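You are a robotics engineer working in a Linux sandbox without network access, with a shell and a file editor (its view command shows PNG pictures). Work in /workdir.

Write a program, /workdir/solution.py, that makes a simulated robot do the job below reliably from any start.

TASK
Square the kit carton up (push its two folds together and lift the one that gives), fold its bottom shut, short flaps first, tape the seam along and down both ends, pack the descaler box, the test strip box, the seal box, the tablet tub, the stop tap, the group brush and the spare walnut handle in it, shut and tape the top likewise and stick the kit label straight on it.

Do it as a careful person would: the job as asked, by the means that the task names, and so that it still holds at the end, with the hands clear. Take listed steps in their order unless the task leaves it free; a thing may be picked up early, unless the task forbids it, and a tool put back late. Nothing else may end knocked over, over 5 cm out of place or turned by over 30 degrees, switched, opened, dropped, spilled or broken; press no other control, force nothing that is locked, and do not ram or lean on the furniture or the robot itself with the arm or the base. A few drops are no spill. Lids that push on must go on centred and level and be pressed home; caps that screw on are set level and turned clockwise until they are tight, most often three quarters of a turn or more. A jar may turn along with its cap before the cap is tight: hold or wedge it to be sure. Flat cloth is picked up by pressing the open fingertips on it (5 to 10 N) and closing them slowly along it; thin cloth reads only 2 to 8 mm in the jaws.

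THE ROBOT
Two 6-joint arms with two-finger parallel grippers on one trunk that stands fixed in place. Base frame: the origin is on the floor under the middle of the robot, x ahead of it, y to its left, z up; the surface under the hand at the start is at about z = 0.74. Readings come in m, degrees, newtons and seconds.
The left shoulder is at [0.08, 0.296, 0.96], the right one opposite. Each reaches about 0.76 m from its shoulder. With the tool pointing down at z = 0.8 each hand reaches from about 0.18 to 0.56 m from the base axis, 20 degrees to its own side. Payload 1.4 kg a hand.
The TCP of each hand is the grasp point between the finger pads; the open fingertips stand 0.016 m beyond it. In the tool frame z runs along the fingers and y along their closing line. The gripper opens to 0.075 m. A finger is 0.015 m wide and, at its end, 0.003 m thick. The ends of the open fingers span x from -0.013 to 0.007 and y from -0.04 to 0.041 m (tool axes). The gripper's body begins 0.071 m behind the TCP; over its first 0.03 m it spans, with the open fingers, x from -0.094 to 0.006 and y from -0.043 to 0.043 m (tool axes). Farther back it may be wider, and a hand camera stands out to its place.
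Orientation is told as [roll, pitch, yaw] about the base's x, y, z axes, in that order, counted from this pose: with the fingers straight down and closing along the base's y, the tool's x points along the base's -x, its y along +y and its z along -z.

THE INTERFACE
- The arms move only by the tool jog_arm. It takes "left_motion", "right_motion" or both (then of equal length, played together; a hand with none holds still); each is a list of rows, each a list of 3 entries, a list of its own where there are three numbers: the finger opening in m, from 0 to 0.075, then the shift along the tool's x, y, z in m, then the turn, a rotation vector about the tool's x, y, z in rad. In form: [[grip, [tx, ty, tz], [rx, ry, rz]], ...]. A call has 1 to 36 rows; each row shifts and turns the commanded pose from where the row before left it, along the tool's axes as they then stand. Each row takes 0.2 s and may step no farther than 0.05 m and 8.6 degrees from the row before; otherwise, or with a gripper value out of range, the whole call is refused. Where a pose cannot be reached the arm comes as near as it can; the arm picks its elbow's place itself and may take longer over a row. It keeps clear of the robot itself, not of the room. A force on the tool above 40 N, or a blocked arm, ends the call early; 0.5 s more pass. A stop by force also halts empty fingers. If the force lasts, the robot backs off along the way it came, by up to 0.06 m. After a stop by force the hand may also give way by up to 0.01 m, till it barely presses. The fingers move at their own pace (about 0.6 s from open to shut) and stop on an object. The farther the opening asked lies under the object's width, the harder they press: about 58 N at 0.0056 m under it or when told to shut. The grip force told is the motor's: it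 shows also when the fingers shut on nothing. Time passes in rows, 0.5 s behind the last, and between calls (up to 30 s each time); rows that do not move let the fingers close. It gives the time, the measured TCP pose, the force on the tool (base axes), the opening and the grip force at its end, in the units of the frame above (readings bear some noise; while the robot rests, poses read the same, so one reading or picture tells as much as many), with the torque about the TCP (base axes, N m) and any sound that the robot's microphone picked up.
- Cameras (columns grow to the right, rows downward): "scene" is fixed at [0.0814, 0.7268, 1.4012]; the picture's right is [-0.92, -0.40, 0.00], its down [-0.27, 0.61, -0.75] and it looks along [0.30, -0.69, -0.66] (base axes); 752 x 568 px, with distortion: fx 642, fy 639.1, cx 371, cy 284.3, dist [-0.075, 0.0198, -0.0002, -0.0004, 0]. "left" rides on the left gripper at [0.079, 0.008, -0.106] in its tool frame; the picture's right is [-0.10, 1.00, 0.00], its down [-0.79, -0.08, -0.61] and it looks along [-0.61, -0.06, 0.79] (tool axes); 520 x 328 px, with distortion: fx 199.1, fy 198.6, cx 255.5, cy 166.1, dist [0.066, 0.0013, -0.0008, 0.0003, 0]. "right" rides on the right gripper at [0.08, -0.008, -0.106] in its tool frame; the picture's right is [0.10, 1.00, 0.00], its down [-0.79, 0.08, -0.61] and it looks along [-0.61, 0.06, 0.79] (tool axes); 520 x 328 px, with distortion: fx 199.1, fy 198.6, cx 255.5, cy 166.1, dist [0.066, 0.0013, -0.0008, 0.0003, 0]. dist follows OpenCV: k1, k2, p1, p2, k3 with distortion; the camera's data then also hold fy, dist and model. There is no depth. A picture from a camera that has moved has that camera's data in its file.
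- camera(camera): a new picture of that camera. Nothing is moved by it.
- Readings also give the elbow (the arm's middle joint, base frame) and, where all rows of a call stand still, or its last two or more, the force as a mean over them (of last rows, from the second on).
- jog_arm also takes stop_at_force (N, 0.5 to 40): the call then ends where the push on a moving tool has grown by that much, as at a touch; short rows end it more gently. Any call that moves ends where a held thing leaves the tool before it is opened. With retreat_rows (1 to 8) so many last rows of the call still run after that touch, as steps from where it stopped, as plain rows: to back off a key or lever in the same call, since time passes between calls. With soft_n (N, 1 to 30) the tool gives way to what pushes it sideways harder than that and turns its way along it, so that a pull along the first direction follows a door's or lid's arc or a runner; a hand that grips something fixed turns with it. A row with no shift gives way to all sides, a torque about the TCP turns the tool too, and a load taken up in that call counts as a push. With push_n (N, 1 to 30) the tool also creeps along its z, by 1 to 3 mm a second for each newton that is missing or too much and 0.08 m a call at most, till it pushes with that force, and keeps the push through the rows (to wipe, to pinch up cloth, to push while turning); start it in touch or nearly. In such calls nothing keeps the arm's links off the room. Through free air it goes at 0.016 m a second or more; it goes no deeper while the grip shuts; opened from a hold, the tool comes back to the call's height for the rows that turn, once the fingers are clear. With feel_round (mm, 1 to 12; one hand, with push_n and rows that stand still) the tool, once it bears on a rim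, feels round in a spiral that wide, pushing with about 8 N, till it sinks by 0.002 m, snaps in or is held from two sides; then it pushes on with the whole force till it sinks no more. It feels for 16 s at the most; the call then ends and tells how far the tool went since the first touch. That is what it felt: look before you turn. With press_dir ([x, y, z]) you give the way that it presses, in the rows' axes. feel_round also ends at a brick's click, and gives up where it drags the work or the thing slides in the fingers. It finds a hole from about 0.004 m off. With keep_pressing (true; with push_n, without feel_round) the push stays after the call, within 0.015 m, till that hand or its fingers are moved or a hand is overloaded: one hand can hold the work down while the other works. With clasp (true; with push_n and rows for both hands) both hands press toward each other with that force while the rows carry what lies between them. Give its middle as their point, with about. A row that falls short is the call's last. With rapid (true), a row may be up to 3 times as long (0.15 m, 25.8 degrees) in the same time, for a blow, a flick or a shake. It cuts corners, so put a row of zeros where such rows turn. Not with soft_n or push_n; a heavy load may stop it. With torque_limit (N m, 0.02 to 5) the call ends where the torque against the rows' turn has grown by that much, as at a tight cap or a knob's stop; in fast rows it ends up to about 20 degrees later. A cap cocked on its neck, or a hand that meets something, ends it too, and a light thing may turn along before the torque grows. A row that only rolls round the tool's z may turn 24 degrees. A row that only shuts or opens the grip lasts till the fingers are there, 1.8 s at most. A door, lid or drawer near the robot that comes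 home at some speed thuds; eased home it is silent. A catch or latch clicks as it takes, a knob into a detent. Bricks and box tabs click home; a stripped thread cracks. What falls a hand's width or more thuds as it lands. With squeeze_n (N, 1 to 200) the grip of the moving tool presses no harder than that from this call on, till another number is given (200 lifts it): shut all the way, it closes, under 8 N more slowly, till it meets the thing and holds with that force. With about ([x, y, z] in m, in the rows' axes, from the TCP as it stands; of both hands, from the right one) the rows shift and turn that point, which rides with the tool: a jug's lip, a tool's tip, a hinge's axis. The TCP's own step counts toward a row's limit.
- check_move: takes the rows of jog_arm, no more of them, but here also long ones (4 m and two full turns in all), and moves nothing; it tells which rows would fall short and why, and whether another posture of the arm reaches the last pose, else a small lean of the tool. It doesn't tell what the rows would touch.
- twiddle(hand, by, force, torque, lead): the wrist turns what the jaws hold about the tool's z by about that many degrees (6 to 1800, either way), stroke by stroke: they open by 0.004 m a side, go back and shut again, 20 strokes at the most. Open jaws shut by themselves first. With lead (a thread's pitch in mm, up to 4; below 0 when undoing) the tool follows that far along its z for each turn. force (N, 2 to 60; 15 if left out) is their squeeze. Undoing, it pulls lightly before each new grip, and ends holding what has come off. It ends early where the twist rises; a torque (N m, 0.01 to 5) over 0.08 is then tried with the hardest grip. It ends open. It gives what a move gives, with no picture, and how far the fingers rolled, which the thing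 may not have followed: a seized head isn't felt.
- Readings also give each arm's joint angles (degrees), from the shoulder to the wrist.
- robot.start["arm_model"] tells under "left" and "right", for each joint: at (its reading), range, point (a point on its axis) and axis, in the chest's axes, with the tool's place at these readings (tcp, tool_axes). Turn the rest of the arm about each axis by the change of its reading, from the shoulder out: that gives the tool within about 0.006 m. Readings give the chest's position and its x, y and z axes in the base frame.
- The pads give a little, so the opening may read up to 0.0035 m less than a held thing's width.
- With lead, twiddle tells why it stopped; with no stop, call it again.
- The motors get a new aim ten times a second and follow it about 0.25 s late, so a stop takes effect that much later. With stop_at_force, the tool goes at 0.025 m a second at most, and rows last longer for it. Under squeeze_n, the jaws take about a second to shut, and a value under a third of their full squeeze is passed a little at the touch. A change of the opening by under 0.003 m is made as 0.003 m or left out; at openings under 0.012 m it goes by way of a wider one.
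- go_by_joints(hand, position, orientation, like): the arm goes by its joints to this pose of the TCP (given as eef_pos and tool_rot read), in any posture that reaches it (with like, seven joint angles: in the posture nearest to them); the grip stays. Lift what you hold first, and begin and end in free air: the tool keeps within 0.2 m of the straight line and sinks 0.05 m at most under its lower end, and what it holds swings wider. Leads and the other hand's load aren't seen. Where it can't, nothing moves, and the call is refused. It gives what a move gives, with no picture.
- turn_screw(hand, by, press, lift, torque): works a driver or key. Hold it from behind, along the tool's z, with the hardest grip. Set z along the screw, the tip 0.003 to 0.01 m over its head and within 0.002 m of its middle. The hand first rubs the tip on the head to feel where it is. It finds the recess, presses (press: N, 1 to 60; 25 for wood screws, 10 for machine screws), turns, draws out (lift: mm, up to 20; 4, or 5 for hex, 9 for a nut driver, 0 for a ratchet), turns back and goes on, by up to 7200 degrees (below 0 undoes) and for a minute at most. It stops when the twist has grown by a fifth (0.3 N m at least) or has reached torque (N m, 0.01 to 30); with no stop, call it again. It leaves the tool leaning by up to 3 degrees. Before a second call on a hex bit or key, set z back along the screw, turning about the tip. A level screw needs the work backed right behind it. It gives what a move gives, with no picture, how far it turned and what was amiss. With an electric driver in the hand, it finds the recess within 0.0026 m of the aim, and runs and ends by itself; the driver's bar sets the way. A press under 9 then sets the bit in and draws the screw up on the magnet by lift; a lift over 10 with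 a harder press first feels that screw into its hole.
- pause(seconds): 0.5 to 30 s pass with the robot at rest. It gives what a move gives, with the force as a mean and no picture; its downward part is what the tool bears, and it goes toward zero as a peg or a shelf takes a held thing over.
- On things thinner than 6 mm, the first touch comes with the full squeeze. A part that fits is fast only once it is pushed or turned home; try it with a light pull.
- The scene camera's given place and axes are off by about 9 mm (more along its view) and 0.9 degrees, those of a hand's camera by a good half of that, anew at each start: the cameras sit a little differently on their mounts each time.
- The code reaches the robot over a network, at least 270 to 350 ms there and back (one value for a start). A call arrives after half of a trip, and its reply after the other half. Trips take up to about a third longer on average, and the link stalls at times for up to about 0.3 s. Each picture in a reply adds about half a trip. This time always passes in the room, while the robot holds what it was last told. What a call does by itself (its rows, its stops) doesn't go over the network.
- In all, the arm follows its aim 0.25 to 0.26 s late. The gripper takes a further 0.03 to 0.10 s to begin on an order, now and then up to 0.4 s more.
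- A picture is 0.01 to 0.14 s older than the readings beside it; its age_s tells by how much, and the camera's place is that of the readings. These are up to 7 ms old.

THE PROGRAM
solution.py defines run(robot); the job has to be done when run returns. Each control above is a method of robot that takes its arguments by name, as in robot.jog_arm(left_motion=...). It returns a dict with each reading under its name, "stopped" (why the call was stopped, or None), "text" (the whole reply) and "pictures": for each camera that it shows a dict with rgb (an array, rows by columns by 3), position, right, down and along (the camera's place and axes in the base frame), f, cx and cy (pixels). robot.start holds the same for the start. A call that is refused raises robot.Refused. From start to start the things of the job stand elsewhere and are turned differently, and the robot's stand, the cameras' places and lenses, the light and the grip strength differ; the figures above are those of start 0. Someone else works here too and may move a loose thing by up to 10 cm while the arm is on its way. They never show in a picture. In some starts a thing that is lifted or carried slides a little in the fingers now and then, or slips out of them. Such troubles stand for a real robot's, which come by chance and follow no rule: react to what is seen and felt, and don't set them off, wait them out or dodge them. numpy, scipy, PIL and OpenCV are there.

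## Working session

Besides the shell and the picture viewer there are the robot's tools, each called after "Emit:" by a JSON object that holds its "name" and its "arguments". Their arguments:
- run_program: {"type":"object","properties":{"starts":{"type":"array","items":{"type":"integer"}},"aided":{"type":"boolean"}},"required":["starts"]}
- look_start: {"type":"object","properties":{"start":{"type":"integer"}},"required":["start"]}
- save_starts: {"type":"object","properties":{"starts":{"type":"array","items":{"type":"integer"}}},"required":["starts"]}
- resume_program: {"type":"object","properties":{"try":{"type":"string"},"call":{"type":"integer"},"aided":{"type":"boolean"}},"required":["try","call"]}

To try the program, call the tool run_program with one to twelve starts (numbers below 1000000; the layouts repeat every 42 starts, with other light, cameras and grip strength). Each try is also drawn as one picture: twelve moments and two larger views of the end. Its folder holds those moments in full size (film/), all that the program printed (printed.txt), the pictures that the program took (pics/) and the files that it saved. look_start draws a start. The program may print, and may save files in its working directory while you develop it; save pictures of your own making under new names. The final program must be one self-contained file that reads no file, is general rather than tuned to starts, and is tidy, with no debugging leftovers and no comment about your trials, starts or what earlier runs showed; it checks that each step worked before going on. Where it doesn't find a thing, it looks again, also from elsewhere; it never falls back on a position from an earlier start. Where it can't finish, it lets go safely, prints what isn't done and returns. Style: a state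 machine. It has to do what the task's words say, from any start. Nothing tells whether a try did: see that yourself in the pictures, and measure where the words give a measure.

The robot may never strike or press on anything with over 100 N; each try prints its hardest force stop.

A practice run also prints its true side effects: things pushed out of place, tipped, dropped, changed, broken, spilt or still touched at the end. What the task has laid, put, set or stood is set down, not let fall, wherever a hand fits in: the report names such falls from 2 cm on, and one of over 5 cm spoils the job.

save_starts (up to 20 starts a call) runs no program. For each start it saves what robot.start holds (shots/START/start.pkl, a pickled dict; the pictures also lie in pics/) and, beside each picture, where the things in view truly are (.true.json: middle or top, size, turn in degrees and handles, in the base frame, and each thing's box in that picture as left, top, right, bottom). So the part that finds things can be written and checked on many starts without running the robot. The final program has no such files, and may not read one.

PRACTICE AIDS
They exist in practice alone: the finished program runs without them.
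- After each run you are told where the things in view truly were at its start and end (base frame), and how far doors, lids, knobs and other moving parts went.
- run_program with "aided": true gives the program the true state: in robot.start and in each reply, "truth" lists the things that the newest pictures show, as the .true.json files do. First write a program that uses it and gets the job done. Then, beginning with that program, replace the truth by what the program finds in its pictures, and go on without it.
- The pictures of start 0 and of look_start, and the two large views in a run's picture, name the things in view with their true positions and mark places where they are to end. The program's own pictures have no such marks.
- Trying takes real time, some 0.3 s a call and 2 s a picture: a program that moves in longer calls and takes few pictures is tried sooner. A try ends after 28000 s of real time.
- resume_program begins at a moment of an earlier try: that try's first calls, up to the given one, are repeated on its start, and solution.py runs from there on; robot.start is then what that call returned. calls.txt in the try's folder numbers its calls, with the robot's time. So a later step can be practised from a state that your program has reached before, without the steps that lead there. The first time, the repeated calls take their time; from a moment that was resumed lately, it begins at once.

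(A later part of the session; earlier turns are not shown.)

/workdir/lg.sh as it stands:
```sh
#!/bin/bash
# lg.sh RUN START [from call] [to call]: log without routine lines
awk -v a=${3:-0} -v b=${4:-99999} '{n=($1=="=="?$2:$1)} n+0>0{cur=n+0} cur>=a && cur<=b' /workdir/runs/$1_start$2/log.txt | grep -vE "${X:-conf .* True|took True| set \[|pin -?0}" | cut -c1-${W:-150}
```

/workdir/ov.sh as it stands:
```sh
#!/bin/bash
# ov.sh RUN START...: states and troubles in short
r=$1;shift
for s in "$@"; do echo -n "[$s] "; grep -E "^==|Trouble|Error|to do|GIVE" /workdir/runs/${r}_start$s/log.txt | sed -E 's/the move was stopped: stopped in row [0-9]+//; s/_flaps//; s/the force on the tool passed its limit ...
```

Emit:
{"name": "run_program", "arguments": {"starts": [21,22,24,25,31,63,64,66,9,18,52,53], "aided": true}}

```text
start 21: the program ran to its end; ended at 2242 s after 1306 calls; force stops 0; side effects: none; picture: runs/095_start21/film.png
truly, at the start (base frame, m): kit carton middle [0.437, 0.02, 0.742], turned -90.0 degrees; descaler box middle [0.449, 0.208, 0.757], turned 82.0 degrees; kit carton inside top [0.392, 0.02, 0.828], turned -90.0 degrees; test strip box middle [0.603, 0.401, 0.751], turned -163.0 degrees; seal box middle [0.703, 0.071, 0.753], turned -166.0 degrees; tablet tub middle [0.435, 0.375, 0.759], turned -118.0 degrees; stop tap middle [0.332, 0.357, 0.758], turned -105.0 degrees; group brush middle [0.684, -0.054, 0.755], turned -80.0 degrees; spare walnut handle middle [0.604, 0.008, 0.754], turned -84.0 degrees; kit label middle [0.659, -0.247, 0.815], turned -91.0 degrees; kit carton back bottom flap middle [0.343, -0.15, 0.752], turned to 0.0 degrees (shut 90.0, open 0.0); kit carton front bottom flap middle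 [0.343, 0.02, 0.742], turned to 0.0 degrees (shut 90.0, open 0.0); kit carton left bottom flap middle [0.347, 0.055, 0.749], turned to 0.0 degrees (shut 90.0, open 0.0); kit carton right bottom flap middle [0.347, -0.185, 0.745], turned to -0.0 degrees (shut 90.0, open 0.0); kit carton back wall middle [0.437, -0.15, 0.752], turned to 178.0 degrees (shut 90.0, open 0.0); kit carton left wall middle [0.437, 0.055, 0.749], turned to 2.0 degrees (shut 90.0, open 0.0)
truly, at the end (base frame, m): kit carton middle [0.509, -0.008, 0.792], turned -86.0 degrees; kit label middle [0.38, -0.017, 0.845], turned 4.0 degrees; blue tape gun middle [0.466, -0.426, 0.769], turned 6.0 degrees; kit carton right wall middle [0.431, -0.136, 0.792], turned to 89.3 degrees (shut 90.0, open 0.0); kit carton right top flap middle [0.427, -0.093, 0.839], turned to 90.0 degrees (shut 90.0, open 0.0); kit carton left wall middle [0.414, 0.107, 0.792], turned to 89.3 degrees (shut 90.0, open 0.0); kit carton left top flap middle [0.418, 0.064, 0.839], turned to 90.0 degrees (shut 90.0, open 0.0); kit carton back top flap middle [0.379, -0.018, 0.843], turned to 90.2 degrees (shut 90.0, open 0.0); kit carton back wall middle [0.336, -0.021, 0.792], turned to 90.7 degrees (shut 90.0, open 0.0)
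truly, parts that move: kit carton back bottom flap turns from 90 (shut) to 0 (open) degrees: 0 at the start, 0 to 90.3 on the way, 90 at the end; kit carton front bottom flap turns from 90 (shut) to 0 (open) degrees: 0 at the start, 0 to 90.3 on the way, 90 at the end; kit carton left bottom flap turns from 90 (shut) to 0 (open) degrees: 0 at the start, -0.8 to 151.6 on the way, 89.7 at the end; kit carton right bottom flap turns from 90 (shut) to 0 (open) degrees: -0 at the start, -0.7 to 153.6 on the way, 89.7 at the end; kit carton back wall turns from 90 (shut) to 0 (open) degrees: 178 at the start, 45 to 178 on the way, 90.7 at the end; kit carton left wall turns from 90 (shut) to 0 (open) degrees: 2 at the start, 2 to 135 on the way, 89.3 at the end; kit carton right wall turns from 90 (shut) to 0 (open) degrees: 2 at the start, 2 to 135 on the way, 89.3 at the end; kit carton right top flap turns from 90 (shut) to 0 (open) degrees: -0 at the start, -1.5 to 151.9 on the way, 90 at the end

start 22: the program ran to its end; ended at 2100 s after 1178 calls; force stops 0; side effects: none; picture: runs/095_start22/film.png
truly, at the start (base frame, m): kit carton middle [0.384, -0.168, 0.742], turned -94.0 degrees; descaler box middle [0.297, 0.036, 0.757], turned -104.0 degrees; kit carton inside top [0.34, -0.165, 0.828], turned -94.0 degrees; test strip box middle [0.314, 0.218, 0.751], turned -131.0 degrees; seal box middle [0.404, 0.087, 0.753], turned -7.0 degrees; tablet tub middle [0.432, 0.196, 0.759], turned 58.0 degrees; stop tap middle [0.496, 0.319, 0.758], turned -68.0 degrees; group brush middle [0.554, 0.134, 0.755], turned -118.0 degrees; spare walnut handle middle [0.617, -0.171, 0.754], turned -149.0 degrees; kit label middle [0.645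, -0.334, 0.815], turned -122.0 degrees; kit carton left bottom flap middle [0.297, -0.126, 0.749], turned to 0.0 degrees (shut 90.0, open 0.0); kit carton front bottom flap middle [0.291, -0.161, 0.742], turned to 0.0 degrees (shut 90.0, open 0.0); kit carton left wall middle [0.387, -0.133, 0.749], turned to 2.0 degrees (shut 90.0, open 0.0); kit carton back bottom flap middle [0.278, -0.33, 0.752], turned to 0.0 degrees (shut 90.0, open 0.0); kit carton left top flap middle [0.477, -0.139, 0.749], turned to 0.0 degrees (shut 90.0, open 0.0); kit carton front top flap middle [0.478, -0.175, 0.742], turned to 0.0 degrees (shut 90.0, open 0.0)
truly, at the end (base frame, m): kit carton middle [0.512, -0.009, 0.792], turned -87.0 degrees; kit label middle [0.38, -0.019, 0.845], turned 2.0 degrees; blue tape gun middle [0.441, -0.55, 0.769], turned 10.0 degrees; kit carton right wall middle [0.432, -0.136, 0.792], turned to 89.0 degrees (shut 90.0, open 0.0); kit carton right top flap middle [0.429, -0.093, 0.839], turned to 90.0 degrees (shut 90.0, open 0.0); kit carton left wall middle [0.419, 0.107, 0.792], turned to 89.0 degrees (shut 90.0, open 0.0); kit carton left top flap middle [0.422, 0.064, 0.839], turned to 90.0 degrees (shut 90.0, open 0.0); kit carton back top flap middle [0.382, -0.018, 0.843], turned to 90.2 degrees (shut 90.0, open 0.0)
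truly, parts that move: kit carton left bottom flap turns from 90 (shut) to 0 (open) degrees: 0 at the start, -0.9 to 152 on the way, 89.9 at the end; kit carton front bottom flap turns from 90 (shut) to 0 (open) degrees: 0 at the start, -0.2 to 90.3 on the way, 90.2 at the end; kit carton left wall turns from 90 (shut) to 0 (open) degrees: 2 at the start, 2 to 135 on the way, 89 at the end; kit carton back bottom flap turns from 90 (shut) to 0 (open) degrees: 0 at the start, -1.5 to 90.3 on the way, 90 at the end; kit carton left top flap turns from 90 (shut) to 0 (open) degrees: 0 at the start, -0.7 to 148.4 on the way, 90 at the end; kit carton front top flap turns from 90 (shut) to 0 (open) degrees: 0 at the start, -0.3 to 90.3 on the way, 90.3 at the end; kit carton right bottom flap turns from 90 (shut) to 0 (open) degrees: -0 at the start, -1.1 to 153.6 on the way, 89.7 at the end; kit carton right wall turns from 90 (shut) to 0 (open) degrees: 2 at the start, 2 to 135 on the way, 89 at the end

start 24: the program ran to its end; ended at 2083 s after 1203 calls; force stops 0; side effects: none; picture: runs/095_start24/film.png
truly, at the start (base frame, m): kit carton middle [0.465, -0.125, 0.742], turned -90.0 degrees; descaler box middle [0.379, 0.055, 0.757], turned 138.0 degrees; kit carton inside top [0.42, -0.125, 0.828], turned -90.0 degrees; test strip box middle [0.332, 0.168, 0.751], turned -20.0 degrees; seal box middle [0.647, -0.083, 0.753], turned 148.0 degrees; tablet tub middle [0.481, 0.229, 0.759], turned -126.0 degrees; stop tap middle [0.442, 0.131, 0.758], turned 178.0 degrees; group brush middle [0.729, -0.021, 0.755], turned -87.0 degrees; spare walnut handle middle [0.701, -0.226, 0.754], turned -5.0 degrees; kit label middle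 [0.695, -0.35, 0.815], turned -90.0 degrees; kit carton front bottom flap middle [0.371, -0.125, 0.742], turned to 0.0 degrees (shut 90.0, open 0.0); kit carton left bottom flap middle [0.375, -0.09, 0.749], turned to 0.0 degrees (shut 90.0, open 0.0); kit carton back bottom flap middle [0.371, -0.295, 0.752], turned to 0.0 degrees (shut 90.0, open 0.0); kit carton right bottom flap middle [0.375, -0.33, 0.745], turned to -0.0 degrees (shut 90.0, open 0.0); kit carton left wall middle [0.465, -0.09, 0.749], turned to 2.0 degrees (shut 90.0, open 0.0); kit carton back wall middle [0.465, -0.295, 0.752], turned to 178.0 degrees (shut 90.0, open 0.0)
truly, at the end (base frame, m): kit carton middle [0.513, -0.021, 0.792], turned -88.0 degrees; kit label middle [0.387, -0.02, 0.845], turned 1.0 degrees; blue tape gun middle [0.498, -0.547, 0.769], turned 2.0 degrees; kit carton right wall middle [0.43, -0.144, 0.792], turned to 90.8 degrees (shut 90.0, open 0.0); kit carton right top flap middle [0.43, -0.101, 0.839], turned to 90.0 degrees (shut 90.0, open 0.0); kit carton left wall middle [0.422, 0.099, 0.792], turned to 90.8 degrees (shut 90.0, open 0.0); kit carton left top flap middle [0.423, 0.056, 0.839], turned to 90.0 degrees (shut 90.0, open 0.0); kit carton back top flap middle [0.382, -0.023, 0.843], turned to 90.2 degrees (shut 90.0, open 0.0); kit carton back wall middle [0.339, -0.024, 0.792], turned to 89.2 degrees (shut 90.0, open 0.0)
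truly, parts that move: kit carton front bottom flap turns from 90 (shut) to 0 (open) degrees: 0 at the start, -0.3 to 90.3 on the way, 90.2 at the end; kit carton left bottom flap turns from 90 (shut) to 0 (open) degrees: 0 at the start, -0.6 to 154.9 on the way, 89.7 at the end; kit carton back bottom flap turns from 90 (shut) to 0 (open) degrees: 0 at the start, -0.8 to 90.3 on the way, 90 at the end; kit carton right bottom flap turns from 90 (shut) to 0 (open) degrees: -0 at the start, -0.1 to 154.4 on the way, 89.7 at the end; kit carton left wall turns from 90 (shut) to 0 (open) degrees: 2 at the start, 2 to 135 on the way, 90.8 at the end; kit carton back wall turns from 90 (shut) to 0 (open) degrees: 178 at the start, 45 to 178 on the way, 89.2 at the end; kit carton right wall turns from 90 (shut) to 0 (open) degrees: 2 at the start, 2 to 135 on the way, 90.8 at the end; kit carton right top flap turns from 90 (shut) to 0 (open) degrees: -0 at the start, -1.4 to 135.4 on the way, 90 at the end

start 25: the program ran to its end; ended at 2015 s after 1162 calls; force stops 0; side effects: none; picture: runs/095_start25/film.png
truly, at the start (base frame, m): kit carton middle [0.415, -0.025, 0.742], turned -90.0 degrees; descaler box middle [0.413, 0.294, 0.757], turned 171.0 degrees; kit carton inside top [0.37, -0.025, 0.828], turned -90.0 degrees; test strip box middle [0.276, 0.325, 0.751], turned -24.0 degrees; seal box middle [0.512, 0.255, 0.753], turned 117.0 degrees; tablet tub middle [0.616, 0.259, 0.759], turned -90.0 degrees; stop tap middle [0.637, 0.049, 0.758], turned -82.0 degrees; group brush middle [0.602, 0.125, 0.755], turned 1.0 degrees; spare walnut handle middle [0.603, -0.094, 0.754], turned 132.0 degrees; kit label middle [0.645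, -0.25, 0.815], turned -90.0 degrees; kit carton back bottom flap middle [0.321, -0.195, 0.752], turned to 0.0 degrees (shut 90.0, open 0.0); kit carton front bottom flap middle [0.321, -0.025, 0.742], turned to 0.0 degrees (shut 90.0, open 0.0); kit carton left bottom flap middle [0.325, 0.01, 0.749], turned to 0.0 degrees (shut 90.0, open 0.0); kit carton back wall middle [0.415, -0.195, 0.752], turned to 178.0 degrees (shut 90.0, open 0.0); kit carton right bottom flap middle [0.325, -0.23, 0.745], turned to -0.0 degrees (shut 90.0, open 0.0); kit carton left wall middle [0.415, 0.01, 0.749], turned to 2.0 degrees (shut 90.0, open 0.0)
truly, at the end (base frame, m): kit carton middle [0.514, -0.005, 0.792], turned -92.0 degrees; kit label middle [0.38, 0.001, 0.845], turned -3.0 degrees; blue tape gun middle [0.442, -0.445, 0.769], turned 2.0 degrees; kit carton right wall middle [0.422, -0.124, 0.792], turned to 89.7 degrees (shut 90.0, open 0.0); kit carton left wall middle [0.432, 0.12, 0.792], turned to 89.7 degrees (shut 90.0, open 0.0); kit carton right top flap middle [0.424, -0.08, 0.839], turned to 90.0 degrees (shut 90.0, open 0.0); kit carton left top flap middle [0.431, 0.077, 0.839], turned to 90.0 degrees (shut 90.0, open 0.0)
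truly, parts that move: kit carton back bottom flap turns from 90 (shut) to 0 (open) degrees: 0 at the start, -1.4 to 90.3 on the way, 90.1 at the end; kit carton front bottom flap turns from 90 (shut) to 0 (open) degrees: 0 at the start, 0 to 90.3 on the way, 90 at the end; kit carton left bottom flap turns from 90 (shut) to 0 (open) degrees: 0 at the start, 0 to 156.5 on the way, 89.7 at the end; kit carton back wall turns from 90 (shut) to 0 (open) degrees: 178 at the start, 45 to 178 on the way, 90.3 at the end; kit carton right bottom flap turns from 90 (shut) to 0 (open) degrees: -0 at the start, -0.4 to 157 on the way, 89.7 at the end; kit carton left wall turns from 90 (shut) to 0 (open) degrees: 2 at the start, 2 to 135 on the way, 89.7 at the end; kit carton right wall turns from 90 (shut) to 0 (open) degrees: 2 at the start, 2 to 135 on the way, 89.7 at the end; kit carton right top flap turns from 90 (shut) to 0 (open) degrees: -0 at the start, -0 to 154 on the way, 90 at the end

start 31: the program ran to its end; ended at 1975 s after 1050 calls; force stops 0; side effects: none; picture: runs/095_start31/film.png
truly, at the start (base frame, m): kit carton middle [0.364, 0.004, 0.742], turned -88.0 degrees; descaler box middle [0.352, 0.246, 0.757], turned -54.0 degrees; kit carton inside top [0.319, 0.003, 0.828], turned -88.0 degrees; test strip box middle [0.399, 0.428, 0.751], turned -117.0 degrees; seal box middle [0.472, 0.283, 0.753], turned -86.0 degrees; tablet tub middle [0.504, 0.429, 0.759], turned -31.0 degrees; stop tap middle [0.631, 0.029, 0.758], turned 77.0 degrees; group brush middle [0.575, 0.206, 0.755], turned 177.0 degrees; spare walnut handle middle [0.688, -0.055, 0.754], turned -164.0 degrees; kit label middle [0.713, -0.212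, 0.815], turned -66.0 degrees; kit carton front bottom flap middle [0.27, 0.001, 0.742], turned to 0.0 degrees (shut 90.0, open 0.0); kit carton left bottom flap middle [0.273, 0.036, 0.749], turned to 0.0 degrees (shut 90.0, open 0.0); kit carton back bottom flap middle [0.277, -0.169, 0.752], turned to 0.0 degrees (shut 90.0, open 0.0); kit carton left wall middle [0.363, 0.039, 0.749], turned to 2.0 degrees (shut 90.0, open 0.0); kit carton back wall middle [0.37, -0.166, 0.752], turned to 178.0 degrees (shut 90.0, open 0.0); kit carton left top flap middle [0.453, 0.043, 0.749], turned to 0.0 degrees (shut 90.0, open 0.0)
truly, at the end (base frame, m): kit carton middle [0.508, -0.016, 0.792], turned -87.0 degrees; kit label middle [0.377, -0.015, 0.845], turned 1.0 degrees; blue tape gun middle [0.535, -0.431, 0.769], turned 13.0 degrees; kit carton right wall middle [0.427, -0.141, 0.792], turned to 90.5 degrees (shut 90.0, open 0.0); kit carton right top flap middle [0.425, -0.098, 0.839], turned to 90.0 degrees (shut 90.0, open 0.0); kit carton left wall middle [0.415, 0.102, 0.792], turned to 90.5 degrees (shut 90.0, open 0.0); kit carton left top flap middle [0.417, 0.059, 0.839], turned to 90.0 degrees (shut 90.0, open 0.0); kit carton back top flap middle [0.378, -0.021, 0.843], turned to 90.2 degrees (shut 90.0, open 0.0); kit carton back wall middle [0.334, -0.023, 0.792], turned to 89.5 degrees (shut 90.0, open 0.0)
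truly, parts that move: kit carton front bottom flap turns from 90 (shut) to 0 (open) degrees: 0 at the start, 0 to 90.3 on the way, 90 at the end; kit carton left bottom flap turns from 90 (shut) to 0 (open) degrees: 0 at the start, -1.2 to 156 on the way, 89.7 at the end; kit carton back bottom flap turns from 90 (shut) to 0 (open) degrees: 0 at the start, -2.3 to 90.3 on the way, 90.1 at the end; kit carton left wall turns from 90 (shut) to 0 (open) degrees: 2 at the start, 2 to 135 on the way, 90.5 at the end; kit carton back wall turns from 90 (shut) to 0 (open) degrees: 178 at the start, 45 to 178 on the way, 89.5 at the end; kit carton left top flap turns from 90 (shut) to 0 (open) degrees: 0 at the start, -1.5 to 154 on the way, 90 at the end; kit carton front top flap turns from 90 (shut) to 0 (open) degrees: 0 at the start, -3.7 to 90.3 on the way, 90.3 at the end; kit carton back top flap turns from 90 (shut) to 0 (open) degrees: 0 at the start, 0 to 90.3 on the way, 90.2 at the end

start 63: the program ran to its end; ended at 1255 s after 703 calls; force stops 0; side effects: none; picture: runs/095_start63/film.png
truly, at the start (base frame, m): kit carton middle [0.437, 0.02, 0.742], turned -90.0 degrees; descaler box middle [0.449, 0.208, 0.757], turned 82.0 degrees; kit carton inside top [0.392, 0.02, 0.828], turned -90.0 degrees; test strip box middle [0.603, 0.401, 0.751], turned -163.0 degrees; seal box middle [0.703, 0.071, 0.753], turned -166.0 degrees; tablet tub middle [0.435, 0.375, 0.759], turned -118.0 degrees; stop tap middle [0.332, 0.357, 0.758], turned -105.0 degrees; group brush middle [0.684, -0.055, 0.755], turned -80.0 degrees; spare walnut handle middle [0.604, 0.008, 0.754], turned -84.0 degrees; kit label middle [0.659, -0.247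, 0.815], turned -91.0 degrees; kit carton left bottom flap middle [0.347, 0.055, 0.749], turned to 0.0 degrees (shut 90.0, open 0.0); blue tape gun middle [0.472, -0.42, 0.769], turned 7.0 degrees; kit carton left wall middle [0.437, 0.055, 0.749], turned to 2.0 degrees (shut 90.0, open 0.0); kit carton front bottom flap middle [0.343, 0.02, 0.742], turned to 0.0 degrees (shut 90.0, open 0.0); kit carton left top flap middle [0.527, 0.055, 0.749], turned to 0.0 degrees (shut 90.0, open 0.0); kit carton right bottom flap middle [0.347, -0.185, 0.745], turned to -0.0 degrees (shut 90.0, open 0.0)
truly, at the end (base frame, m): kit carton middle [0.48, 0.002, 0.792], turned -89.0 degrees; descaler box middle [0.344, -0.002, 0.764], turned 91.0 degrees; kit carton inside top [0.393, 0.001, 0.748], turned -89.0 degrees; test strip box middle [0.448, -0.001, 0.757], turned 92.0 degrees; seal box middle [0.723, 0.039, 0.753], turned -151.0 degrees; tablet tub middle [0.324, 0.546, 0.76], turned 62.0 degrees; stop tap middle [0.308, 0.47, 0.758], turned 90.0 degrees; group brush middle [0.721, -0.037, 0.755], turned -61.0 degrees; spare walnut handle middle [0.412, -0.006, 0.76], turned -90.0 degrees; kit label middle [0.659, -0.247, 0.815], turned -91.0 degrees; kit carton back top flap middle [0.308, -0.004, 0.886], turned to 1.2 degrees (shut 90.0, open 0.0); kit carton left top flap middle [0.391, 0.121, 0.882], turned to 0.2 degrees (shut 90.0, open 0.0); kit carton right top flap middle [0.395, -0.123, 0.882], turned to -0.1 degrees (shut 90.0, open 0.0); kit carton back wall middle [0.307, -0.004, 0.792], turned to 91.3 degrees (shut 90.0, open 0.0); kit carton right wall middle [0.395, -0.123, 0.792], turned to 88.7 degrees (shut 90.0, open 0.0); kit carton left wall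 middle [0.391, 0.121, 0.792], turned to 88.7 degrees (shut 90.0, open 0.0)
truly, parts that move: kit carton left bottom flap turns from 90 (shut) to 0 (open) degrees: 0 at the start, -0.6 to 150.3 on the way, 89.9 at the end; kit carton left wall turns from 90 (shut) to 0 (open) degrees: 2 at the start, 2 to 135 on the way, 88.7 at the end; kit carton front bottom flap turns from 90 (shut) to 0 (open) degrees: 0 at the start, 0 to 90.3 on the way, 90.2 at the end; kit carton left top flap turns from 90 (shut) to 0 (open) degrees: 0 at the start, 0 to 0.3 on the way, 0.2 at the end; kit carton right bottom flap turns from 90 (shut) to 0 (open) degrees: -0 at the start, -0.1 to 153.2 on the way, 89.9 at the end; kit carton back bottom flap turns from 90 (shut) to 0 (open) degrees: 0 at the start, -0.1 to 90.3 on the way, 90.2 at the end; kit carton right wall turns from 90 (shut) to 0 (open) degrees: 2 at the start, 2 to 135 on the way, 88.7 at the end; kit carton back wall turns from 90 (shut) to 0 (open) degrees: 178 at the start, 45 to 178 on the way, 91.3 at the end

start 64: the program ran to its end; ended at 2117 s after 1145 calls; force stops 0; side effects: none; picture: runs/095_start64/film.png
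truly, at the start (base frame, m): kit carton middle [0.384, -0.168, 0.742], turned -94.0 degrees; descaler box middle [0.297, 0.036, 0.757], turned -104.0 degrees; kit carton inside top [0.34, -0.165, 0.828], turned -94.0 degrees; test strip box middle [0.314, 0.218, 0.751], turned -131.0 degrees; seal box middle [0.404, 0.087, 0.753], turned -7.0 degrees; tablet tub middle [0.432, 0.196, 0.759], turned 58.0 degrees; stop tap middle [0.496, 0.319, 0.758], turned -68.0 degrees; group brush middle [0.554, 0.134, 0.755], turned -118.0 degrees; spare walnut handle middle [0.617, -0.171, 0.754], turned -149.0 degrees; kit label middle [0.645, -0.334, 0.815], turned -122.0 degrees; kit carton left bottom flap middle [0.297, -0.126, 0.749], turned to 0.0 degrees (shut 90.0, open 0.0); kit carton front bottom flap middle [0.291, -0.161, 0.742], turned to 0.0 degrees (shut 90.0, open 0.0); kit carton left wall middle [0.387, -0.133, 0.749], turned to 2.0 degrees (shut 90.0, open 0.0); kit carton back bottom flap middle [0.278, -0.33, 0.752], turned to 0.0 degrees (shut 90.0, open 0.0); kit carton left top flap middle [0.477, -0.139, 0.749], turned to 0.0 degrees (shut 90.0, open 0.0); kit carton back wall middle [0.372, -0.337, 0.752], turned to 178.0 degrees (shut 90.0, open 0.0)
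truly, at the end (base frame, m): kit carton middle [0.514, -0.007, 0.792], turned -86.0 degrees; kit label middle [0.386, -0.017, 0.845], turned 4.0 degrees; blue tape gun middle [0.451, -0.547, 0.769], turned 11.0 degrees; kit carton right wall middle [0.435, -0.135, 0.792], turned to 89.1 degrees (shut 90.0, open 0.0); kit carton left wall middle [0.419, 0.108, 0.792], turned to 89.1 degrees (shut 90.0, open 0.0); kit carton right top flap middle [0.432, -0.092, 0.839], turned to 90.0 degrees (shut 90.0, open 0.0); kit carton left top flap middle [0.423, 0.065, 0.839], turned to 90.0 degrees (shut 90.0, open 0.0); kit carton back top flap middle [0.384, -0.018, 0.843], turned to 90.2 degrees (shut 90.0, open 0.0)
truly, parts that move: kit carton left bottom flap turns from 90 (shut) to 0 (open) degrees: 0 at the start, -0.4 to 156.1 on the way, 89.8 at the end; kit carton front bottom flap turns from 90 (shut) to 0 (open) degrees: 0 at the start, -0.3 to 90.3 on the way, 90.2 at the end; kit carton left wall turns from 90 (shut) to 0 (open) degrees: 2 at the start, 2 to 135 on the way, 89.1 at the end; kit carton back bottom flap turns from 90 (shut) to 0 (open) degrees: 0 at the start, -1.4 to 90.3 on the way, 90 at the end; kit carton left top flap turns from 90 (shut) to 0 (open) degrees: 0 at the start, -0.5 to 148.4 on the way, 90 at the end; kit carton back wall turns from 90 (shut) to 0 (open) degrees: 178 at the start, 45 to 178 on the way, 90.9 at the end; kit carton back top flap turns from 90 (shut) to 0 (open) degrees: 0 at the start, 0 to 90.3 on the way, 90.2 at the end; kit carton front top flap turns from 90 (shut) to 0 (open) degrees: 0 at the start, -3.1 to 90.3 on the way, 90.3 at the end

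start 66: the program ran to its end; ended at 2322 s after 1264 calls; force stops 0; side effects: none; picture: runs/095_start66/film.png
truly, at the start (base frame, m): kit carton middle [0.465, -0.125, 0.742], turned -90.0 degrees; descaler box middle [0.379, 0.055, 0.757], turned 138.0 degrees; kit carton inside top [0.42, -0.125, 0.828], turned -90.0 degrees; test strip box middle [0.332, 0.168, 0.751], turned -20.0 degrees; seal box middle [0.647, -0.083, 0.753], turned 148.0 degrees; tablet tub middle [0.481, 0.229, 0.759], turned -126.0 degrees; stop tap middle [0.442, 0.131, 0.758], turned 178.0 degrees; group brush middle [0.729, -0.021, 0.755], turned -87.0 degrees; spare walnut handle middle [0.701, -0.226, 0.754], turned -5.0 degrees; kit label middle [0.695, -0.35, 0.815], turned -90.0 degrees; kit carton back bottom flap middle [0.371, -0.295, 0.752], turned to 0.0 degrees (shut 90.0, open 0.0); kit carton front bottom flap middle [0.371, -0.125, 0.742], turned to 0.0 degrees (shut 90.0, open 0.0); kit carton left bottom flap middle [0.375, -0.09, 0.749], turned to 0.0 degrees (shut 90.0, open 0.0); kit carton right bottom flap middle [0.375, -0.33, 0.745], turned to -0.0 degrees (shut 90.0, open 0.0); kit carton back wall middle [0.465, -0.295, 0.752], turned to 178.0 degrees (shut 90.0, open 0.0); kit carton left wall middle [0.465, -0.09, 0.749], turned to 2.0 degrees (shut 90.0, open 0.0)
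truly, at the end (base frame, m): kit carton middle [0.507, -0.011, 0.792], turned -88.0 degrees; kit label middle [0.379, -0.013, 0.845], turned 2.0 degrees; blue tape gun middle [0.487, -0.56, 0.769], turned 7.0 degrees; kit carton right wall middle [0.424, -0.137, 0.792], turned to 88.3 degrees (shut 90.0, open 0.0); kit carton right top flap middle [0.422, -0.094, 0.839], turned to 90.0 degrees (shut 90.0, open 0.0); kit carton left wall middle [0.417, 0.106, 0.792], turned to 88.3 degrees (shut 90.0, open 0.0); kit carton left top flap middle [0.419, 0.063, 0.839], turned to 90.0 degrees (shut 90.0, open 0.0); kit carton back top flap middle [0.377, -0.019, 0.843], turned to 90.1 degrees (shut 90.0, open 0.0)
truly, parts that move: kit carton back bottom flap turns from 90 (shut) to 0 (open) degrees: 0 at the start, -0.4 to 90.3 on the way, 90.2 at the end; kit carton front bottom flap turns from 90 (shut) to 0 (open) degrees: 0 at the start, 0 to 90.3 on the way, 90.2 at the end; kit carton left bottom flap turns from 90 (shut) to 0 (open) degrees: 0 at the start, -0.4 to 154.6 on the way, 89.7 at the end; kit carton right bottom flap turns from 90 (shut) to 0 (open) degrees: -0 at the start, -0.1 to 155.2 on the way, 89.7 at the end; kit carton back wall turns from 90 (shut) to 0 (open) degrees: 178 at the start, 45 to 178 on the way, 91.7 at the end; kit carton left wall turns from 90 (shut) to 0 (open) degrees: 2 at the start, 2 to 135 on the way, 88.3 at the end; kit carton right wall turns from 90 (shut) to 0 (open) degrees: 2 at the start, 2 to 135 on the way, 88.3 at the end; kit carton right top flap turns from 90 (shut) to 0 (open) degrees: -0 at the start, -1.8 to 151.9 on the way, 90 at the end

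start 9: the program ran to its end; ended at 1897 s after 1109 calls; force stops 1, the hardest at 40 N; side effects: descaler box was let fall 2 cm into its place; picture: runs/095_start9/film.png
truly, at the start (base frame, m): kit carton middle [0.377, -0.065, 0.742], turned -89.0 degrees; descaler box middle [0.437, 0.163, 0.757], turned -176.0 degrees; kit carton inside top [0.332, -0.066, 0.828], turned -89.0 degrees; test strip box middle [0.352, 0.25, 0.751], turned -157.0 degrees; seal box middle [0.473, 0.254, 0.753], turned -70.0 degrees; tablet tub middle [0.406, 0.364, 0.759], turned -167.0 degrees; stop tap middle [0.557, 0.199, 0.758], turned -36.0 degrees; group brush middle [0.618, -0.066, 0.755], turned 88.0 degrees; spare walnut handle middle [0.57, 0.066, 0.754], turned -29.0 degrees; kit label middle [0.67, -0.294, 0.815], turned -120.0 degrees; kit carton left bottom flap middle [0.286, -0.032, 0.749], turned to 0.0 degrees (shut 90.0, open 0.0); kit carton front bottom flap middle [0.283, -0.067, 0.742], turned to 0.0 degrees (shut 90.0, open 0.0); kit carton left wall middle [0.376, -0.03, 0.749], turned to 2.0 degrees (shut 90.0, open 0.0); kit carton back bottom flap middle [0.287, -0.237, 0.752], turned to 0.0 degrees (shut 90.0, open 0.0); kit carton back wall middle [0.381, -0.235, 0.752], turned to 178.0 degrees (shut 90.0, open 0.0); kit carton left top flap middle [0.466, -0.028, 0.749], turned to 0.0 degrees (shut 90.0, open 0.0)
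truly, at the end (base frame, m): kit carton middle [0.518, -0.001, 0.792], turned -91.0 degrees; group brush middle [0.588, 0.21, 0.755], turned 174.0 degrees; kit label middle [0.384, 0.0, 0.845], turned 0.0 degrees; blue tape gun middle [0.534, -0.522, 0.769], turned -14.0 degrees; kit carton right wall middle [0.43, -0.124, 0.792], turned to 88.9 degrees (shut 90.0, open 0.0); kit carton left wall middle [0.432, 0.12, 0.792], turned to 88.9 degrees (shut 90.0, open 0.0); kit carton right top flap middle [0.43, -0.08, 0.839], turned to 90.0 degrees (shut 90.0, open 0.0); kit carton left top flap middle [0.433, 0.077, 0.839], turned to 90.0 degrees (shut 90.0, open 0.0)
truly, parts that move: kit carton left bottom flap turns from 90 (shut) to 0 (open) degrees: 0 at the start, -1.1 to 155.4 on the way, 89.7 at the end; kit carton front bottom flap turns from 90 (shut) to 0 (open) degrees: 0 at the start, -0.2 to 90.3 on the way, 90 at the end; kit carton left wall turns from 90 (shut) to 0 (open) degrees: 2 at the start, 2 to 135 on the way, 88.9 at the end; kit carton back bottom flap turns from 90 (shut) to 0 (open) degrees: 0 at the start, -0.4 to 90.3 on the way, 90 at the end; kit carton back wall turns from 90 (shut) to 0 (open) degrees: 178 at the start, 45 to 178 on the way, 91.1 at the end; kit carton left top flap turns from 90 (shut) to 0 (open) degrees: 0 at the start, -0.3 to 153.7 on the way, 90 at the end; kit carton right bottom flap turns from 90 (shut) to 0 (open) degrees: -0 at the start, -0.4 to 153.7 on the way, 89.7 at the end; kit carton right wall turns from 90 (shut) to 0 (open) degrees: 2 at the start, 2 to 135 on the way, 88.9 at the end

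start 18: the program ran to its end; ended at 1890 s after 1016 calls; force stops 0; side effects: none; picture: runs/095_start18/film.png
truly, at the start (base frame, m): kit carton middle [0.412, -0.003, 0.742], turned -81.0 degrees; descaler box middle [0.394, 0.256, 0.757], turned 19.0 degrees; kit carton inside top [0.368, -0.01, 0.828], turned -81.0 degrees; test strip box middle [0.393, 0.396, 0.751], turned -7.0 degrees; seal box middle [0.51, 0.195, 0.753], turned 95.0 degrees; tablet tub middle [0.615, 0.301, 0.759], turned 40.0 degrees; stop tap middle [0.346, 0.334, 0.758], turned -167.0 degrees; group brush middle [0.526, 0.313, 0.755], turned -99.0 degrees; spare walnut handle middle [0.62, 0.068, 0.754], turned 142.0 degrees; kit label middle [0.63, -0.268, 0.815], turned -75.0 degrees; kit carton left bottom flap middle [0.318, 0.018, 0.749], turned to 0.0 degrees (shut 90.0, open 0.0); kit carton front bottom flap middle [0.319, -0.017, 0.742], turned to 0.0 degrees (shut 90.0, open 0.0); kit carton left wall middle [0.407, 0.031, 0.749], turned to 2.0 degrees (shut 90.0, open 0.0); kit carton back bottom flap middle [0.345, -0.185, 0.752], turned to 0.0 degrees (shut 90.0, open 0.0); kit carton right bottom flap middle [0.354, -0.219, 0.745], turned to -0.0 degrees (shut 90.0, open 0.0); kit carton back wall middle [0.438, -0.171, 0.752], turned to 178.0 degrees (shut 90.0, open 0.0)
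truly, at the end (base frame, m): kit label middle [0.381, -0.018, 0.845], turned 3.0 degrees; blue tape gun middle [0.447, -0.485, 0.769], turned 2.0 degrees; kit carton right wall middle [0.431, -0.137, 0.792], turned to 88.9 degrees (shut 90.0, open 0.0); kit carton right top flap middle [0.427, -0.094, 0.839], turned to 90.0 degrees (shut 90.0, open 0.0); kit carton left wall middle [0.412, 0.106, 0.792], turned to 88.9 degrees (shut 90.0, open 0.0); kit carton left top flap middle [0.416, 0.063, 0.839], turned to 90.0 degrees (shut 90.0, open 0.0); kit carton back top flap middle [0.378, -0.02, 0.843], turned to 90.2 degrees (shut 90.0, open 0.0); kit carton back wall middle [0.335, -0.023, 0.792], turned to 91.1 degrees (shut 90.0, open 0.0)
truly, parts that move: kit carton left bottom flap turns from 90 (shut) to 0 (open) degrees: 0 at the start, -0.7 to 153.4 on the way, 89.7 at the end; kit carton front bottom flap turns from 90 (shut) to 0 (open) degrees: 0 at the start, 0 to 90.3 on the way, 90.1 at the end; kit carton left wall turns from 90 (shut) to 0 (open) degrees: 2 at the start, 2 to 135 on the way, 88.9 at the end; kit carton back bottom flap turns from 90 (shut) to 0 (open) degrees: 0 at the start, -1.4 to 90.3 on the way, 90.1 at the end; kit carton right bottom flap turns from 90 (shut) to 0 (open) degrees: -0 at the start, -0.3 to 152.7 on the way, 89.7 at the end; kit carton back wall turns from 90 (shut) to 0 (open) degrees: 178 at the start, 45 to 178 on the way, 91.1 at the end; kit carton right wall turns from 90 (shut) to 0 (open) degrees: 2 at the start, 2 to 135 on the way, 88.9 at the end; kit carton right top flap turns from 90 (shut) to 0 (open) degrees: -0 at the start, -1.5 to 150.2 on the way, 90 at the end

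start 52: the program ran to its end; ended at 2624 s after 1536 calls; force stops 0; side effects: none; picture: runs/095_start52/film.png
truly, at the start (base frame, m): kit carton middle [0.365, -0.075, 0.742], turned -90.0 degrees; descaler box middle [0.286, 0.128, 0.757], turned -73.0 degrees; kit carton inside top [0.32, -0.075, 0.828], turned -90.0 degrees; test strip box middle [0.384, 0.324, 0.751], turned -111.0 degrees; seal box middle [0.394, 0.112, 0.753], turned -74.0 degrees; tablet tub middle [0.258, 0.234, 0.759], turned 27.0 degrees; stop tap middle [0.452, 0.189, 0.758], turned -128.0 degrees; group brush middle [0.57, 0.19, 0.755], turned -146.0 degrees; spare walnut handle middle [0.588, -0.19, 0.754], turned 13.0 degrees; kit label middle [0.595, -0.3, 0.815], turned -90.0 degrees; kit carton back bottom flap middle [0.271, -0.245, 0.752], turned to 0.0 degrees (shut 90.0, open 0.0); kit carton back wall middle [0.365, -0.245, 0.752], turned to 178.0 degrees (shut 90.0, open 0.0); kit carton front bottom flap middle [0.271, -0.075, 0.742], turned to 0.0 degrees (shut 90.0, open 0.0); kit carton left bottom flap middle [0.275, -0.04, 0.749], turned to 0.0 degrees (shut 90.0, open 0.0); kit carton left wall middle [0.365, -0.04, 0.749], turned to 2.0 degrees (shut 90.0, open 0.0); kit carton back top flap middle [0.459, -0.245, 0.752], turned to 0.0 degrees (shut 90.0, open 0.0)
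truly, at the end (base frame, m): kit label middle [0.391, -0.017, 0.845], turned 1.0 degrees; blue tape gun middle [0.395, -0.495, 0.769], turned 2.0 degrees; kit carton right wall middle [0.439, -0.138, 0.792], turned to 90.0 degrees (shut 90.0, open 0.0); kit carton right top flap middle [0.438, -0.095, 0.839], turned to 90.0 degrees (shut 90.0, open 0.0); kit carton left wall middle [0.435, 0.106, 0.792], turned to 90.0 degrees (shut 90.0, open 0.0); kit carton left top flap middle [0.435, 0.063, 0.839], turned to 90.0 degrees (shut 90.0, open 0.0); label feeder middle [0.621, -0.3, 0.777], turned -90.0 degrees; kit carton back top flap middle [0.393, -0.017, 0.843], turned to 90.2 degrees (shut 90.0, open 0.0)
truly, parts that move: kit carton back bottom flap turns from 90 (shut) to 0 (open) degrees: 0 at the start, -1.4 to 90.3 on the way, 90.2 at the end; kit carton back wall turns from 90 (shut) to 0 (open) degrees: 178 at the start, 45 to 178 on the way, 90 at the end; kit carton front bottom flap turns from 90 (shut) to 0 (open) degrees: 0 at the start, 0 to 90.3 on the way, 90.2 at the end; kit carton left bottom flap turns from 90 (shut) to 0 (open) degrees: 0 at the start, -0.5 to 154.6 on the way, 89.8 at the end; kit carton left wall turns from 90 (shut) to 0 (open) degrees: 2 at the start, 2 to 135 on the way, 90 at the end; kit carton back top flap turns from 90 (shut) to 0 (open) degrees: 0 at the start, -3.1 to 90.3 on the way, 90.2 at the end; kit carton left top flap turns from 90 (shut) to 0 (open) degrees: 0 at the start, -0.8 to 154.5 on the way, 90 at the end; kit carton front top flap turns from 90 (shut) to 0 (open) degrees: 0 at the start, -1.1 to 90.3 on the way, 90.3 at the end

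start 53: the program ran to its end; ended at 2142 s after 1234 calls; force stops 0; side effects: none; picture: runs/095_start53/film.png
truly, at the start (base frame, m): kit carton middle [0.436, 0.006, 0.742], turned -87.0 degrees; descaler box middle [0.503, 0.423, 0.757], turned -65.0 degrees; kit carton inside top [0.392, 0.004, 0.828], turned -87.0 degrees; test strip box middle [0.337, 0.411, 0.751], turned 146.0 degrees; seal box middle [0.448, 0.212, 0.753], turned 89.0 degrees; tablet tub middle [0.592, 0.332, 0.759], turned 93.0 degrees; stop tap middle [0.398, 0.339, 0.758], turned 13.0 degrees; group brush middle [0.573, 0.218, 0.755], turned -112.0 degrees; spare walnut handle middle [0.666, 0.128, 0.754], turned -124.0 degrees; kit label middle [0.695, -0.2, 0.815], turned -90.0 degrees; kit carton front bottom flap middle [0.343, 0.001, 0.742], turned to 0.0 degrees (shut 90.0, open 0.0); kit carton left bottom flap middle [0.345, 0.037, 0.749], turned to 0.0 degrees (shut 90.0, open 0.0); kit carton back bottom flap middle [0.352, -0.168, 0.752], turned to 0.0 degrees (shut 90.0, open 0.0); kit carton left wall middle [0.435, 0.042, 0.749], turned to 2.0 degrees (shut 90.0, open 0.0); kit carton right bottom flap middle [0.358, -0.203, 0.745], turned to -0.0 degrees (shut 90.0, open 0.0); kit carton back wall middle [0.446, -0.163, 0.752], turned to 178.0 degrees (shut 90.0, open 0.0)
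truly, at the end (base frame, m): kit label middle [0.384, -0.008, 0.845], turned 3.0 degrees; blue tape gun middle [0.499, -0.394, 0.769], turned 2.0 degrees; kit carton right wall middle [0.432, -0.135, 0.792], turned to 88.8 degrees (shut 90.0, open 0.0); kit carton right top flap middle [0.428, -0.092, 0.839], turned to 90.0 degrees (shut 90.0, open 0.0); kit carton left wall middle [0.416, 0.108, 0.792], turned to 88.8 degrees (shut 90.0, open 0.0); kit carton left top flap middle [0.42, 0.065, 0.839], turned to 90.0 degrees (shut 90.0, open 0.0); kit carton back top flap middle [0.381, -0.018, 0.843], turned to 90.1 degrees (shut 90.0, open 0.0); kit carton back wall middle [0.337, -0.02, 0.792], turned to 91.2 degrees (shut 90.0, open 0.0)
truly, parts that move: kit carton front bottom flap turns from 90 (shut) to 0 (open) degrees: 0 at the start, -1.4 to 90.3 on the way, 90 at the end; kit carton left bottom flap turns from 90 (shut) to 0 (open) degrees: 0 at the start, -0.6 to 151.7 on the way, 89.8 at the end; kit carton back bottom flap turns from 90 (shut) to 0 (open) degrees: 0 at the start, -0.1 to 90.3 on the way, 90 at the end; kit carton left wall turns from 90 (shut) to 0 (open) degrees: 2 at the start, 2 to 135 on the way, 88.8 at the end; kit carton right bottom flap turns from 90 (shut) to 0 (open) degrees: -0 at the start, -0 to 154.9 on the way, 89.7 at the end; kit carton back wall turns from 90 (shut) to 0 (open) degrees: 178 at the start, 45 to 178 on the way, 91.2 at the end; kit carton right wall turns from 90 (shut) to 0 (open) degrees: 2 at the start, 2 to 135 on the way, 88.8 at the end; kit carton right top flap turns from 90 (shut) to 0 (open) degrees: -0 at the start, -1.5 to 144.1 on the way, 90 at the end
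```

```bash
cd /workdir && W=1200 ./ov.sh 095 63 9 52; cat runs/095_start9/printed.txt | head; cat runs/095_start63/printed.txt | head
```

```text
[63]  101:clearx2 227:place_flatx2 246:loosen 270:square 282:place_flat 288:stand_up 295:place_flat 301:fold_short 322:crease_short 341:bend_long 380:press_long 404:check 410:take_gun 427:tape_seam 488:lay_gun 495:check 501:face_cartonx2 516:check_tape 523:turn_overx3 550:packx6 <the group brush is out of reach> 640:recover 649:pack <the group brush is out of reach> 649:recover 658:pack <the group brush is out of reach> 658:recover 667:pack <the group brush is out of reach> 667:recover 676:pack <the group brush is out of reach> 676:recover 685:pack <the group brush is out of reach> 685:recover 694:pack <the group brush is out of reach> 694:recover 703:pack <the group brush is out of reach> 703:recover <to do ['pack the items', 'fold and tape the top'>
[9]  101:clearx2 232:place_flatx2 253:loosen 278:square 291:place_flat 297:stand_up 305:place_flat 311:fold_short 334:crease_short 354:bend_long 392:press_long 413:check 419:take_gun 430:tape_seam 496:lay_gun 506:check 512:face_cartonx3 539:check_tape 546:turn_overx3 572:pack <(left hand):  40 N > 595:recover 605:packx8 806:fold_short 829:crease_short 850:bend_long 889:press_long 909:check 915:take_gun 925:tape_seam 990:lay_gun 999:check 1005:face_cartonx3 1036:check_tape 1043:take_label 1057:stick_label 1067:rub_label 1088:return_gunx2 1107:withdraw <to do []>
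[52]  103:clearx2 285:place_flatx2 305:loosen 331:square 343:place_flat 349:stand_up 356:place_flat 362:fold_short 383:crease_short 402:bend_long 442:press_long 464:check 470:take_gun 485:tape_seam 549:lay_gun 559:check 565:face_cartonx3 592:check_tape 613:take_gun 625:tape_seam 691:lay_gun 701:check 707:face_cartonx2 721:check_tape 741:take_gun 756:tape_seam 818:lay_gun 827:check 833:face_cartonx2 846:check_tape 853:turn_overx3 882:packx11 1086:fold_short 1108:crease_short 1126:bend_long 1164:press_long 1184:check 1190:take_gun 1202:tape_seam 1269:lay_gun 1277:check 1283:face_cartonx2 1302:check_tape 1326:take_gun 1338:tape_seam 1416:lay_gun 1427:check 1433:face_cartonx2 1450:check_tape 1457:take_label 1471:stick_label 1481:rub_label 1503:return_gunx2 1534:withdraw <to do []>
```

```bash
cd /workdir && W=170 ./lg.sh 095 9 570 806 | grep -v '^!!' | head -90
```

```text
572 SEE q0.89 n3 370 0 y-91 s90 f0/0 err [-2  0  1] max 4 y-90 t90 th=89 lb=90 
== 572 999s turn_over
== 572 999s pack
572 take scaler box l at[0.53 0.32] el72 w48 lean1 tilt0
583 1020s shut | l [0.53  0.32  0.769] off[ 0 -1 -3] 0d g47  y-90 t90 th=89 fb=90 lb=90 
594 1040s let go | l [ 0.337 -0.014  0.798] off[ 11 -15  12] 5d g47  y-90 t89 th=89 bb=90 fb=90 lb=90 rb=90 
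Trouble in pack: the move was stopped: stopped in row 2 (left hand): the force on the tool passed its limit at 40 N (the readings are from after the stop); the commanded 
== 595 1042s recover
605 SEE q0.89 n3 354 2 y-90 s90 f0/0 err [-1  1  1] max 4 y-90 t90 th=89 
== 605 1055s pack
605 take  strip box l at[0.37 0.45] el105 w34 lean1 tilt0
614 1073s shut | l [0.361 0.457 0.759] off[ 0  1 -1] 0d g34  y-90 t90 th=89 lb=90 
627 inside  strip box ('1 60 18', 0, 0) 
== 627 1096s pack
627 take nut handle l at[0.62 0.43] el63 w30 lean-28 tilt0
640 1115s shut | l [0.613 0.422 0.76 ] off[-1  0  0] 0d g31  y-90 t90 th=89 lb=90 
== 649 1129s pack
649 take nut handle l at[0.4  0.45] el98 w30 lean1 tilt0
658 1142s shut | l [0.389 0.456 0.76 ] off[ 0  0 -1] 0d g31  y-90 t90 th=89 lb=90 
668 1160s let go | l [ 0.378 -0.002  0.779] off[ 5 -5 10] 2d g31  y-90 t90 th=89 fb=90 lb=90 
671 inside nut handle ('11 25 20', -2, 2) 
== 671 1165s pack
671 take roup brush l at[0.58 0.22] el39 w13 lean-6 tilt0
674 conf roup brush False q0.69 v1.0 -13,5,6
678 spot roup brush True q0.71 v0.9 -7,1,0
730 1243s let go | l [ 0.351 -0.003  0.787] off[ 2 -2 20] 1d g35  y-90 t90 th=89 fb=90 lb=90 rb=90 
733 inside roup brush ('-208 234 15', 84, 0) 
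== 733 1248s pack
733 take seal box l at[0.52 0.44] el54 w50 lean1 tilt0
745 1266s shut | l [0.515 0.442 0.765] off[0 0 1] 0d g49  y-90 t90 th=89 lb=90 
757 inside seal box ('1 52 45', -1, 6) 
== 757 1288s pack
757 take tablet tub l at[0.28 0.44] el129 w52 lean1 tilt0
765 1304s shut | l [0.271 0.437 0.774] off[-2  0  0] 0d g50  y-90 t90 th=89 lb=90 
779 inside tablet tub ('1 -42 59', 15, 3) 
== 779 1328s pack
779 take stop tap l at[0.26 0.36] el146 w22 lean1 tilt0
788 1346s shut | l [0.255 0.369 0.764] off[-2  1  3] 0d g24  y-90 t90 th=89 lb=90 
800 inside stop tap ('-1 47 77', -1, 6) 
== 800 1369s pack
806 SEE q0.87 n3 350 0 y-90 s90 f0/0 err [-5 -2  1] max 6 y-90 t90 th=89 lb=90 rb=90 
== 806 1376s fold_short_flaps
```

```bash
cd /workdir && W=170 ./lg.sh 095 63 95 300 | grep -v '^!!' | head -90; W=170 ./lg.sh 095 63 590 655 | grep -v '^!!' | head -40
```

```text
== 101 149s clear
101 take tape gun r at[ 0.39 -0.45] el108 w22 lean-15 tilt0
110 176s shut | r [ 0.413 -0.444  0.764] off[1 0 0] 0d g22  th=2 
== 117 187s clear
117 take tablet tub l at[0.43 0.38] el100 w52 lean0 tilt0
125 202s shut | l [0.433 0.375 0.773] off[ 0  0 -1] 0d g51  y-90 t0 th=2 
132 take stop tap l at[0.33 0.36] el133 w22 lean0 tilt0
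139 232s shut | l [0.328 0.355 0.76 ] off[-1  0 -1] 0d g24  th=2 
146 take scaler box l at[0.45 0.21] el90 w48 lean15 tilt0
152 259s shut | l [0.445 0.209 0.771] off[0 1 0] 0d g47  y-90 t0 th=2 
160 take nut handle l at[0.6  0.01] el57 w30 lean-47 tilt0
167 290s shut | l [0.604 0.015 0.763] off[ 3 -1  4] 1d g31  th=2 
172 301s let go | l [0.484 0.509 0.766] off[3 1 6] 1d g31  th=2 
174 take seal box l at[0.7  0.07] el40 w50 lean-48 tilt-18
184 325s shut | l [0.683 0.073 0.77 ] off[ 0 -1  0] 0d g0  th=2 
191 spot seal box True q0.79 v2.0 -1,1,3
191 took False l z[ 0.8 -0.2 -0.6] tw0 gap75
191 take roup brush r at[ 0.68 -0.05] el40 w13 lean24 tilt-28
202 358s shut | r [ 0.681 -0.063  0.77 ] off[ 5 -1  9] 1d g0  y-89 t0 
209 spot roup brush True q0.68 v2.0 -2,1,-1
209 took False r z[ 0.5  0.4 -0.8] tw40 gap75
209 take roup brush r at[ 0.7  -0.05] el32 w13 lean-37 tilt28
220 388s shut | r [ 0.687 -0.036  0.765] off[6 1 7] 2d g0  th=2 
227 spot roup brush True q0.80 v1.9 -2,1,-2
227 took False r z[ 0.7  0.3 -0.6] tw40 gap75
== 227 396s place_flat
233 SEE q0.93 n3 438 18 y-90 s1 f0/0 err [-1 -1 -2] max 3 th=2 
240 420s slide  th=2 
== 240 420s place_flat
246 SEE q0.94 n3 460 -2 y-94 s1 f0/0 err [-1 -1 -2] max 4 th=2 
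== 246 427s loosen
264 462s break_open  th=14 
270 SEE q0.94 n3 467 -1 y-96 s12 f0/0 err [ 0  0 -3] max 6 y-96 t0 th=14 
== 270 469s square
282 504s push_square  y-97 t0 th=86 
== 282 504s place_flat
288 SEE q0.92 n3 466 2 y-97 s85 f0/0 err [-1 -1  0] max 2 y-97 t0 th=86 
== 288 510s stand_up
295 537s roll  y-87 t90 th=82 
== 295 537s place_flat
596 1096s shut | l [0.395 0.52  0.759] off[-2  0 -1] 0d g33  y-89 t90 th=89 
613 inside  strip box ('-0 56 17', 1, 3) 
== 613 1124s pack
613 take nut handle l at[0.49 0.52] el47 w30 lean-4 tilt0
616 conf nut handle False q0.79 v1.0 -11,-4,7
620 spot nut handle True q0.59 v1.9 -2,6,0
620 took False l z[ 0.1 -0.  -1. ] tw0 gap75
== 620 1136s pack
620 take nut handle l at[0.49 0.53] el42 w30 lean-6 tilt0
628 1150s shut | l [0.49  0.515 0.757] off[-1 -2 -4] 0d g31  y-89 t90 th=89 
637 1168s let go | l [0.411 0.001 0.778] off[0 1 9] 0d g31  y-89 t90 th=89 bb=90 fb=90 lb=90 rb=90 
640 inside nut handle ('4 21 20', -1, 2) 
== 640 1173s pack
Trouble in pack: the group brush is out of reach
== 640 1173s recover
649 SEE q0.91 n3 394 -2 y-89 s90 f0/0 err [ 1 -1  1] max 3 y-89 t90 th=89 
== 649 1186s pack
Trouble in pack: the group brush is out of reach
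== 649 1186s recover
```

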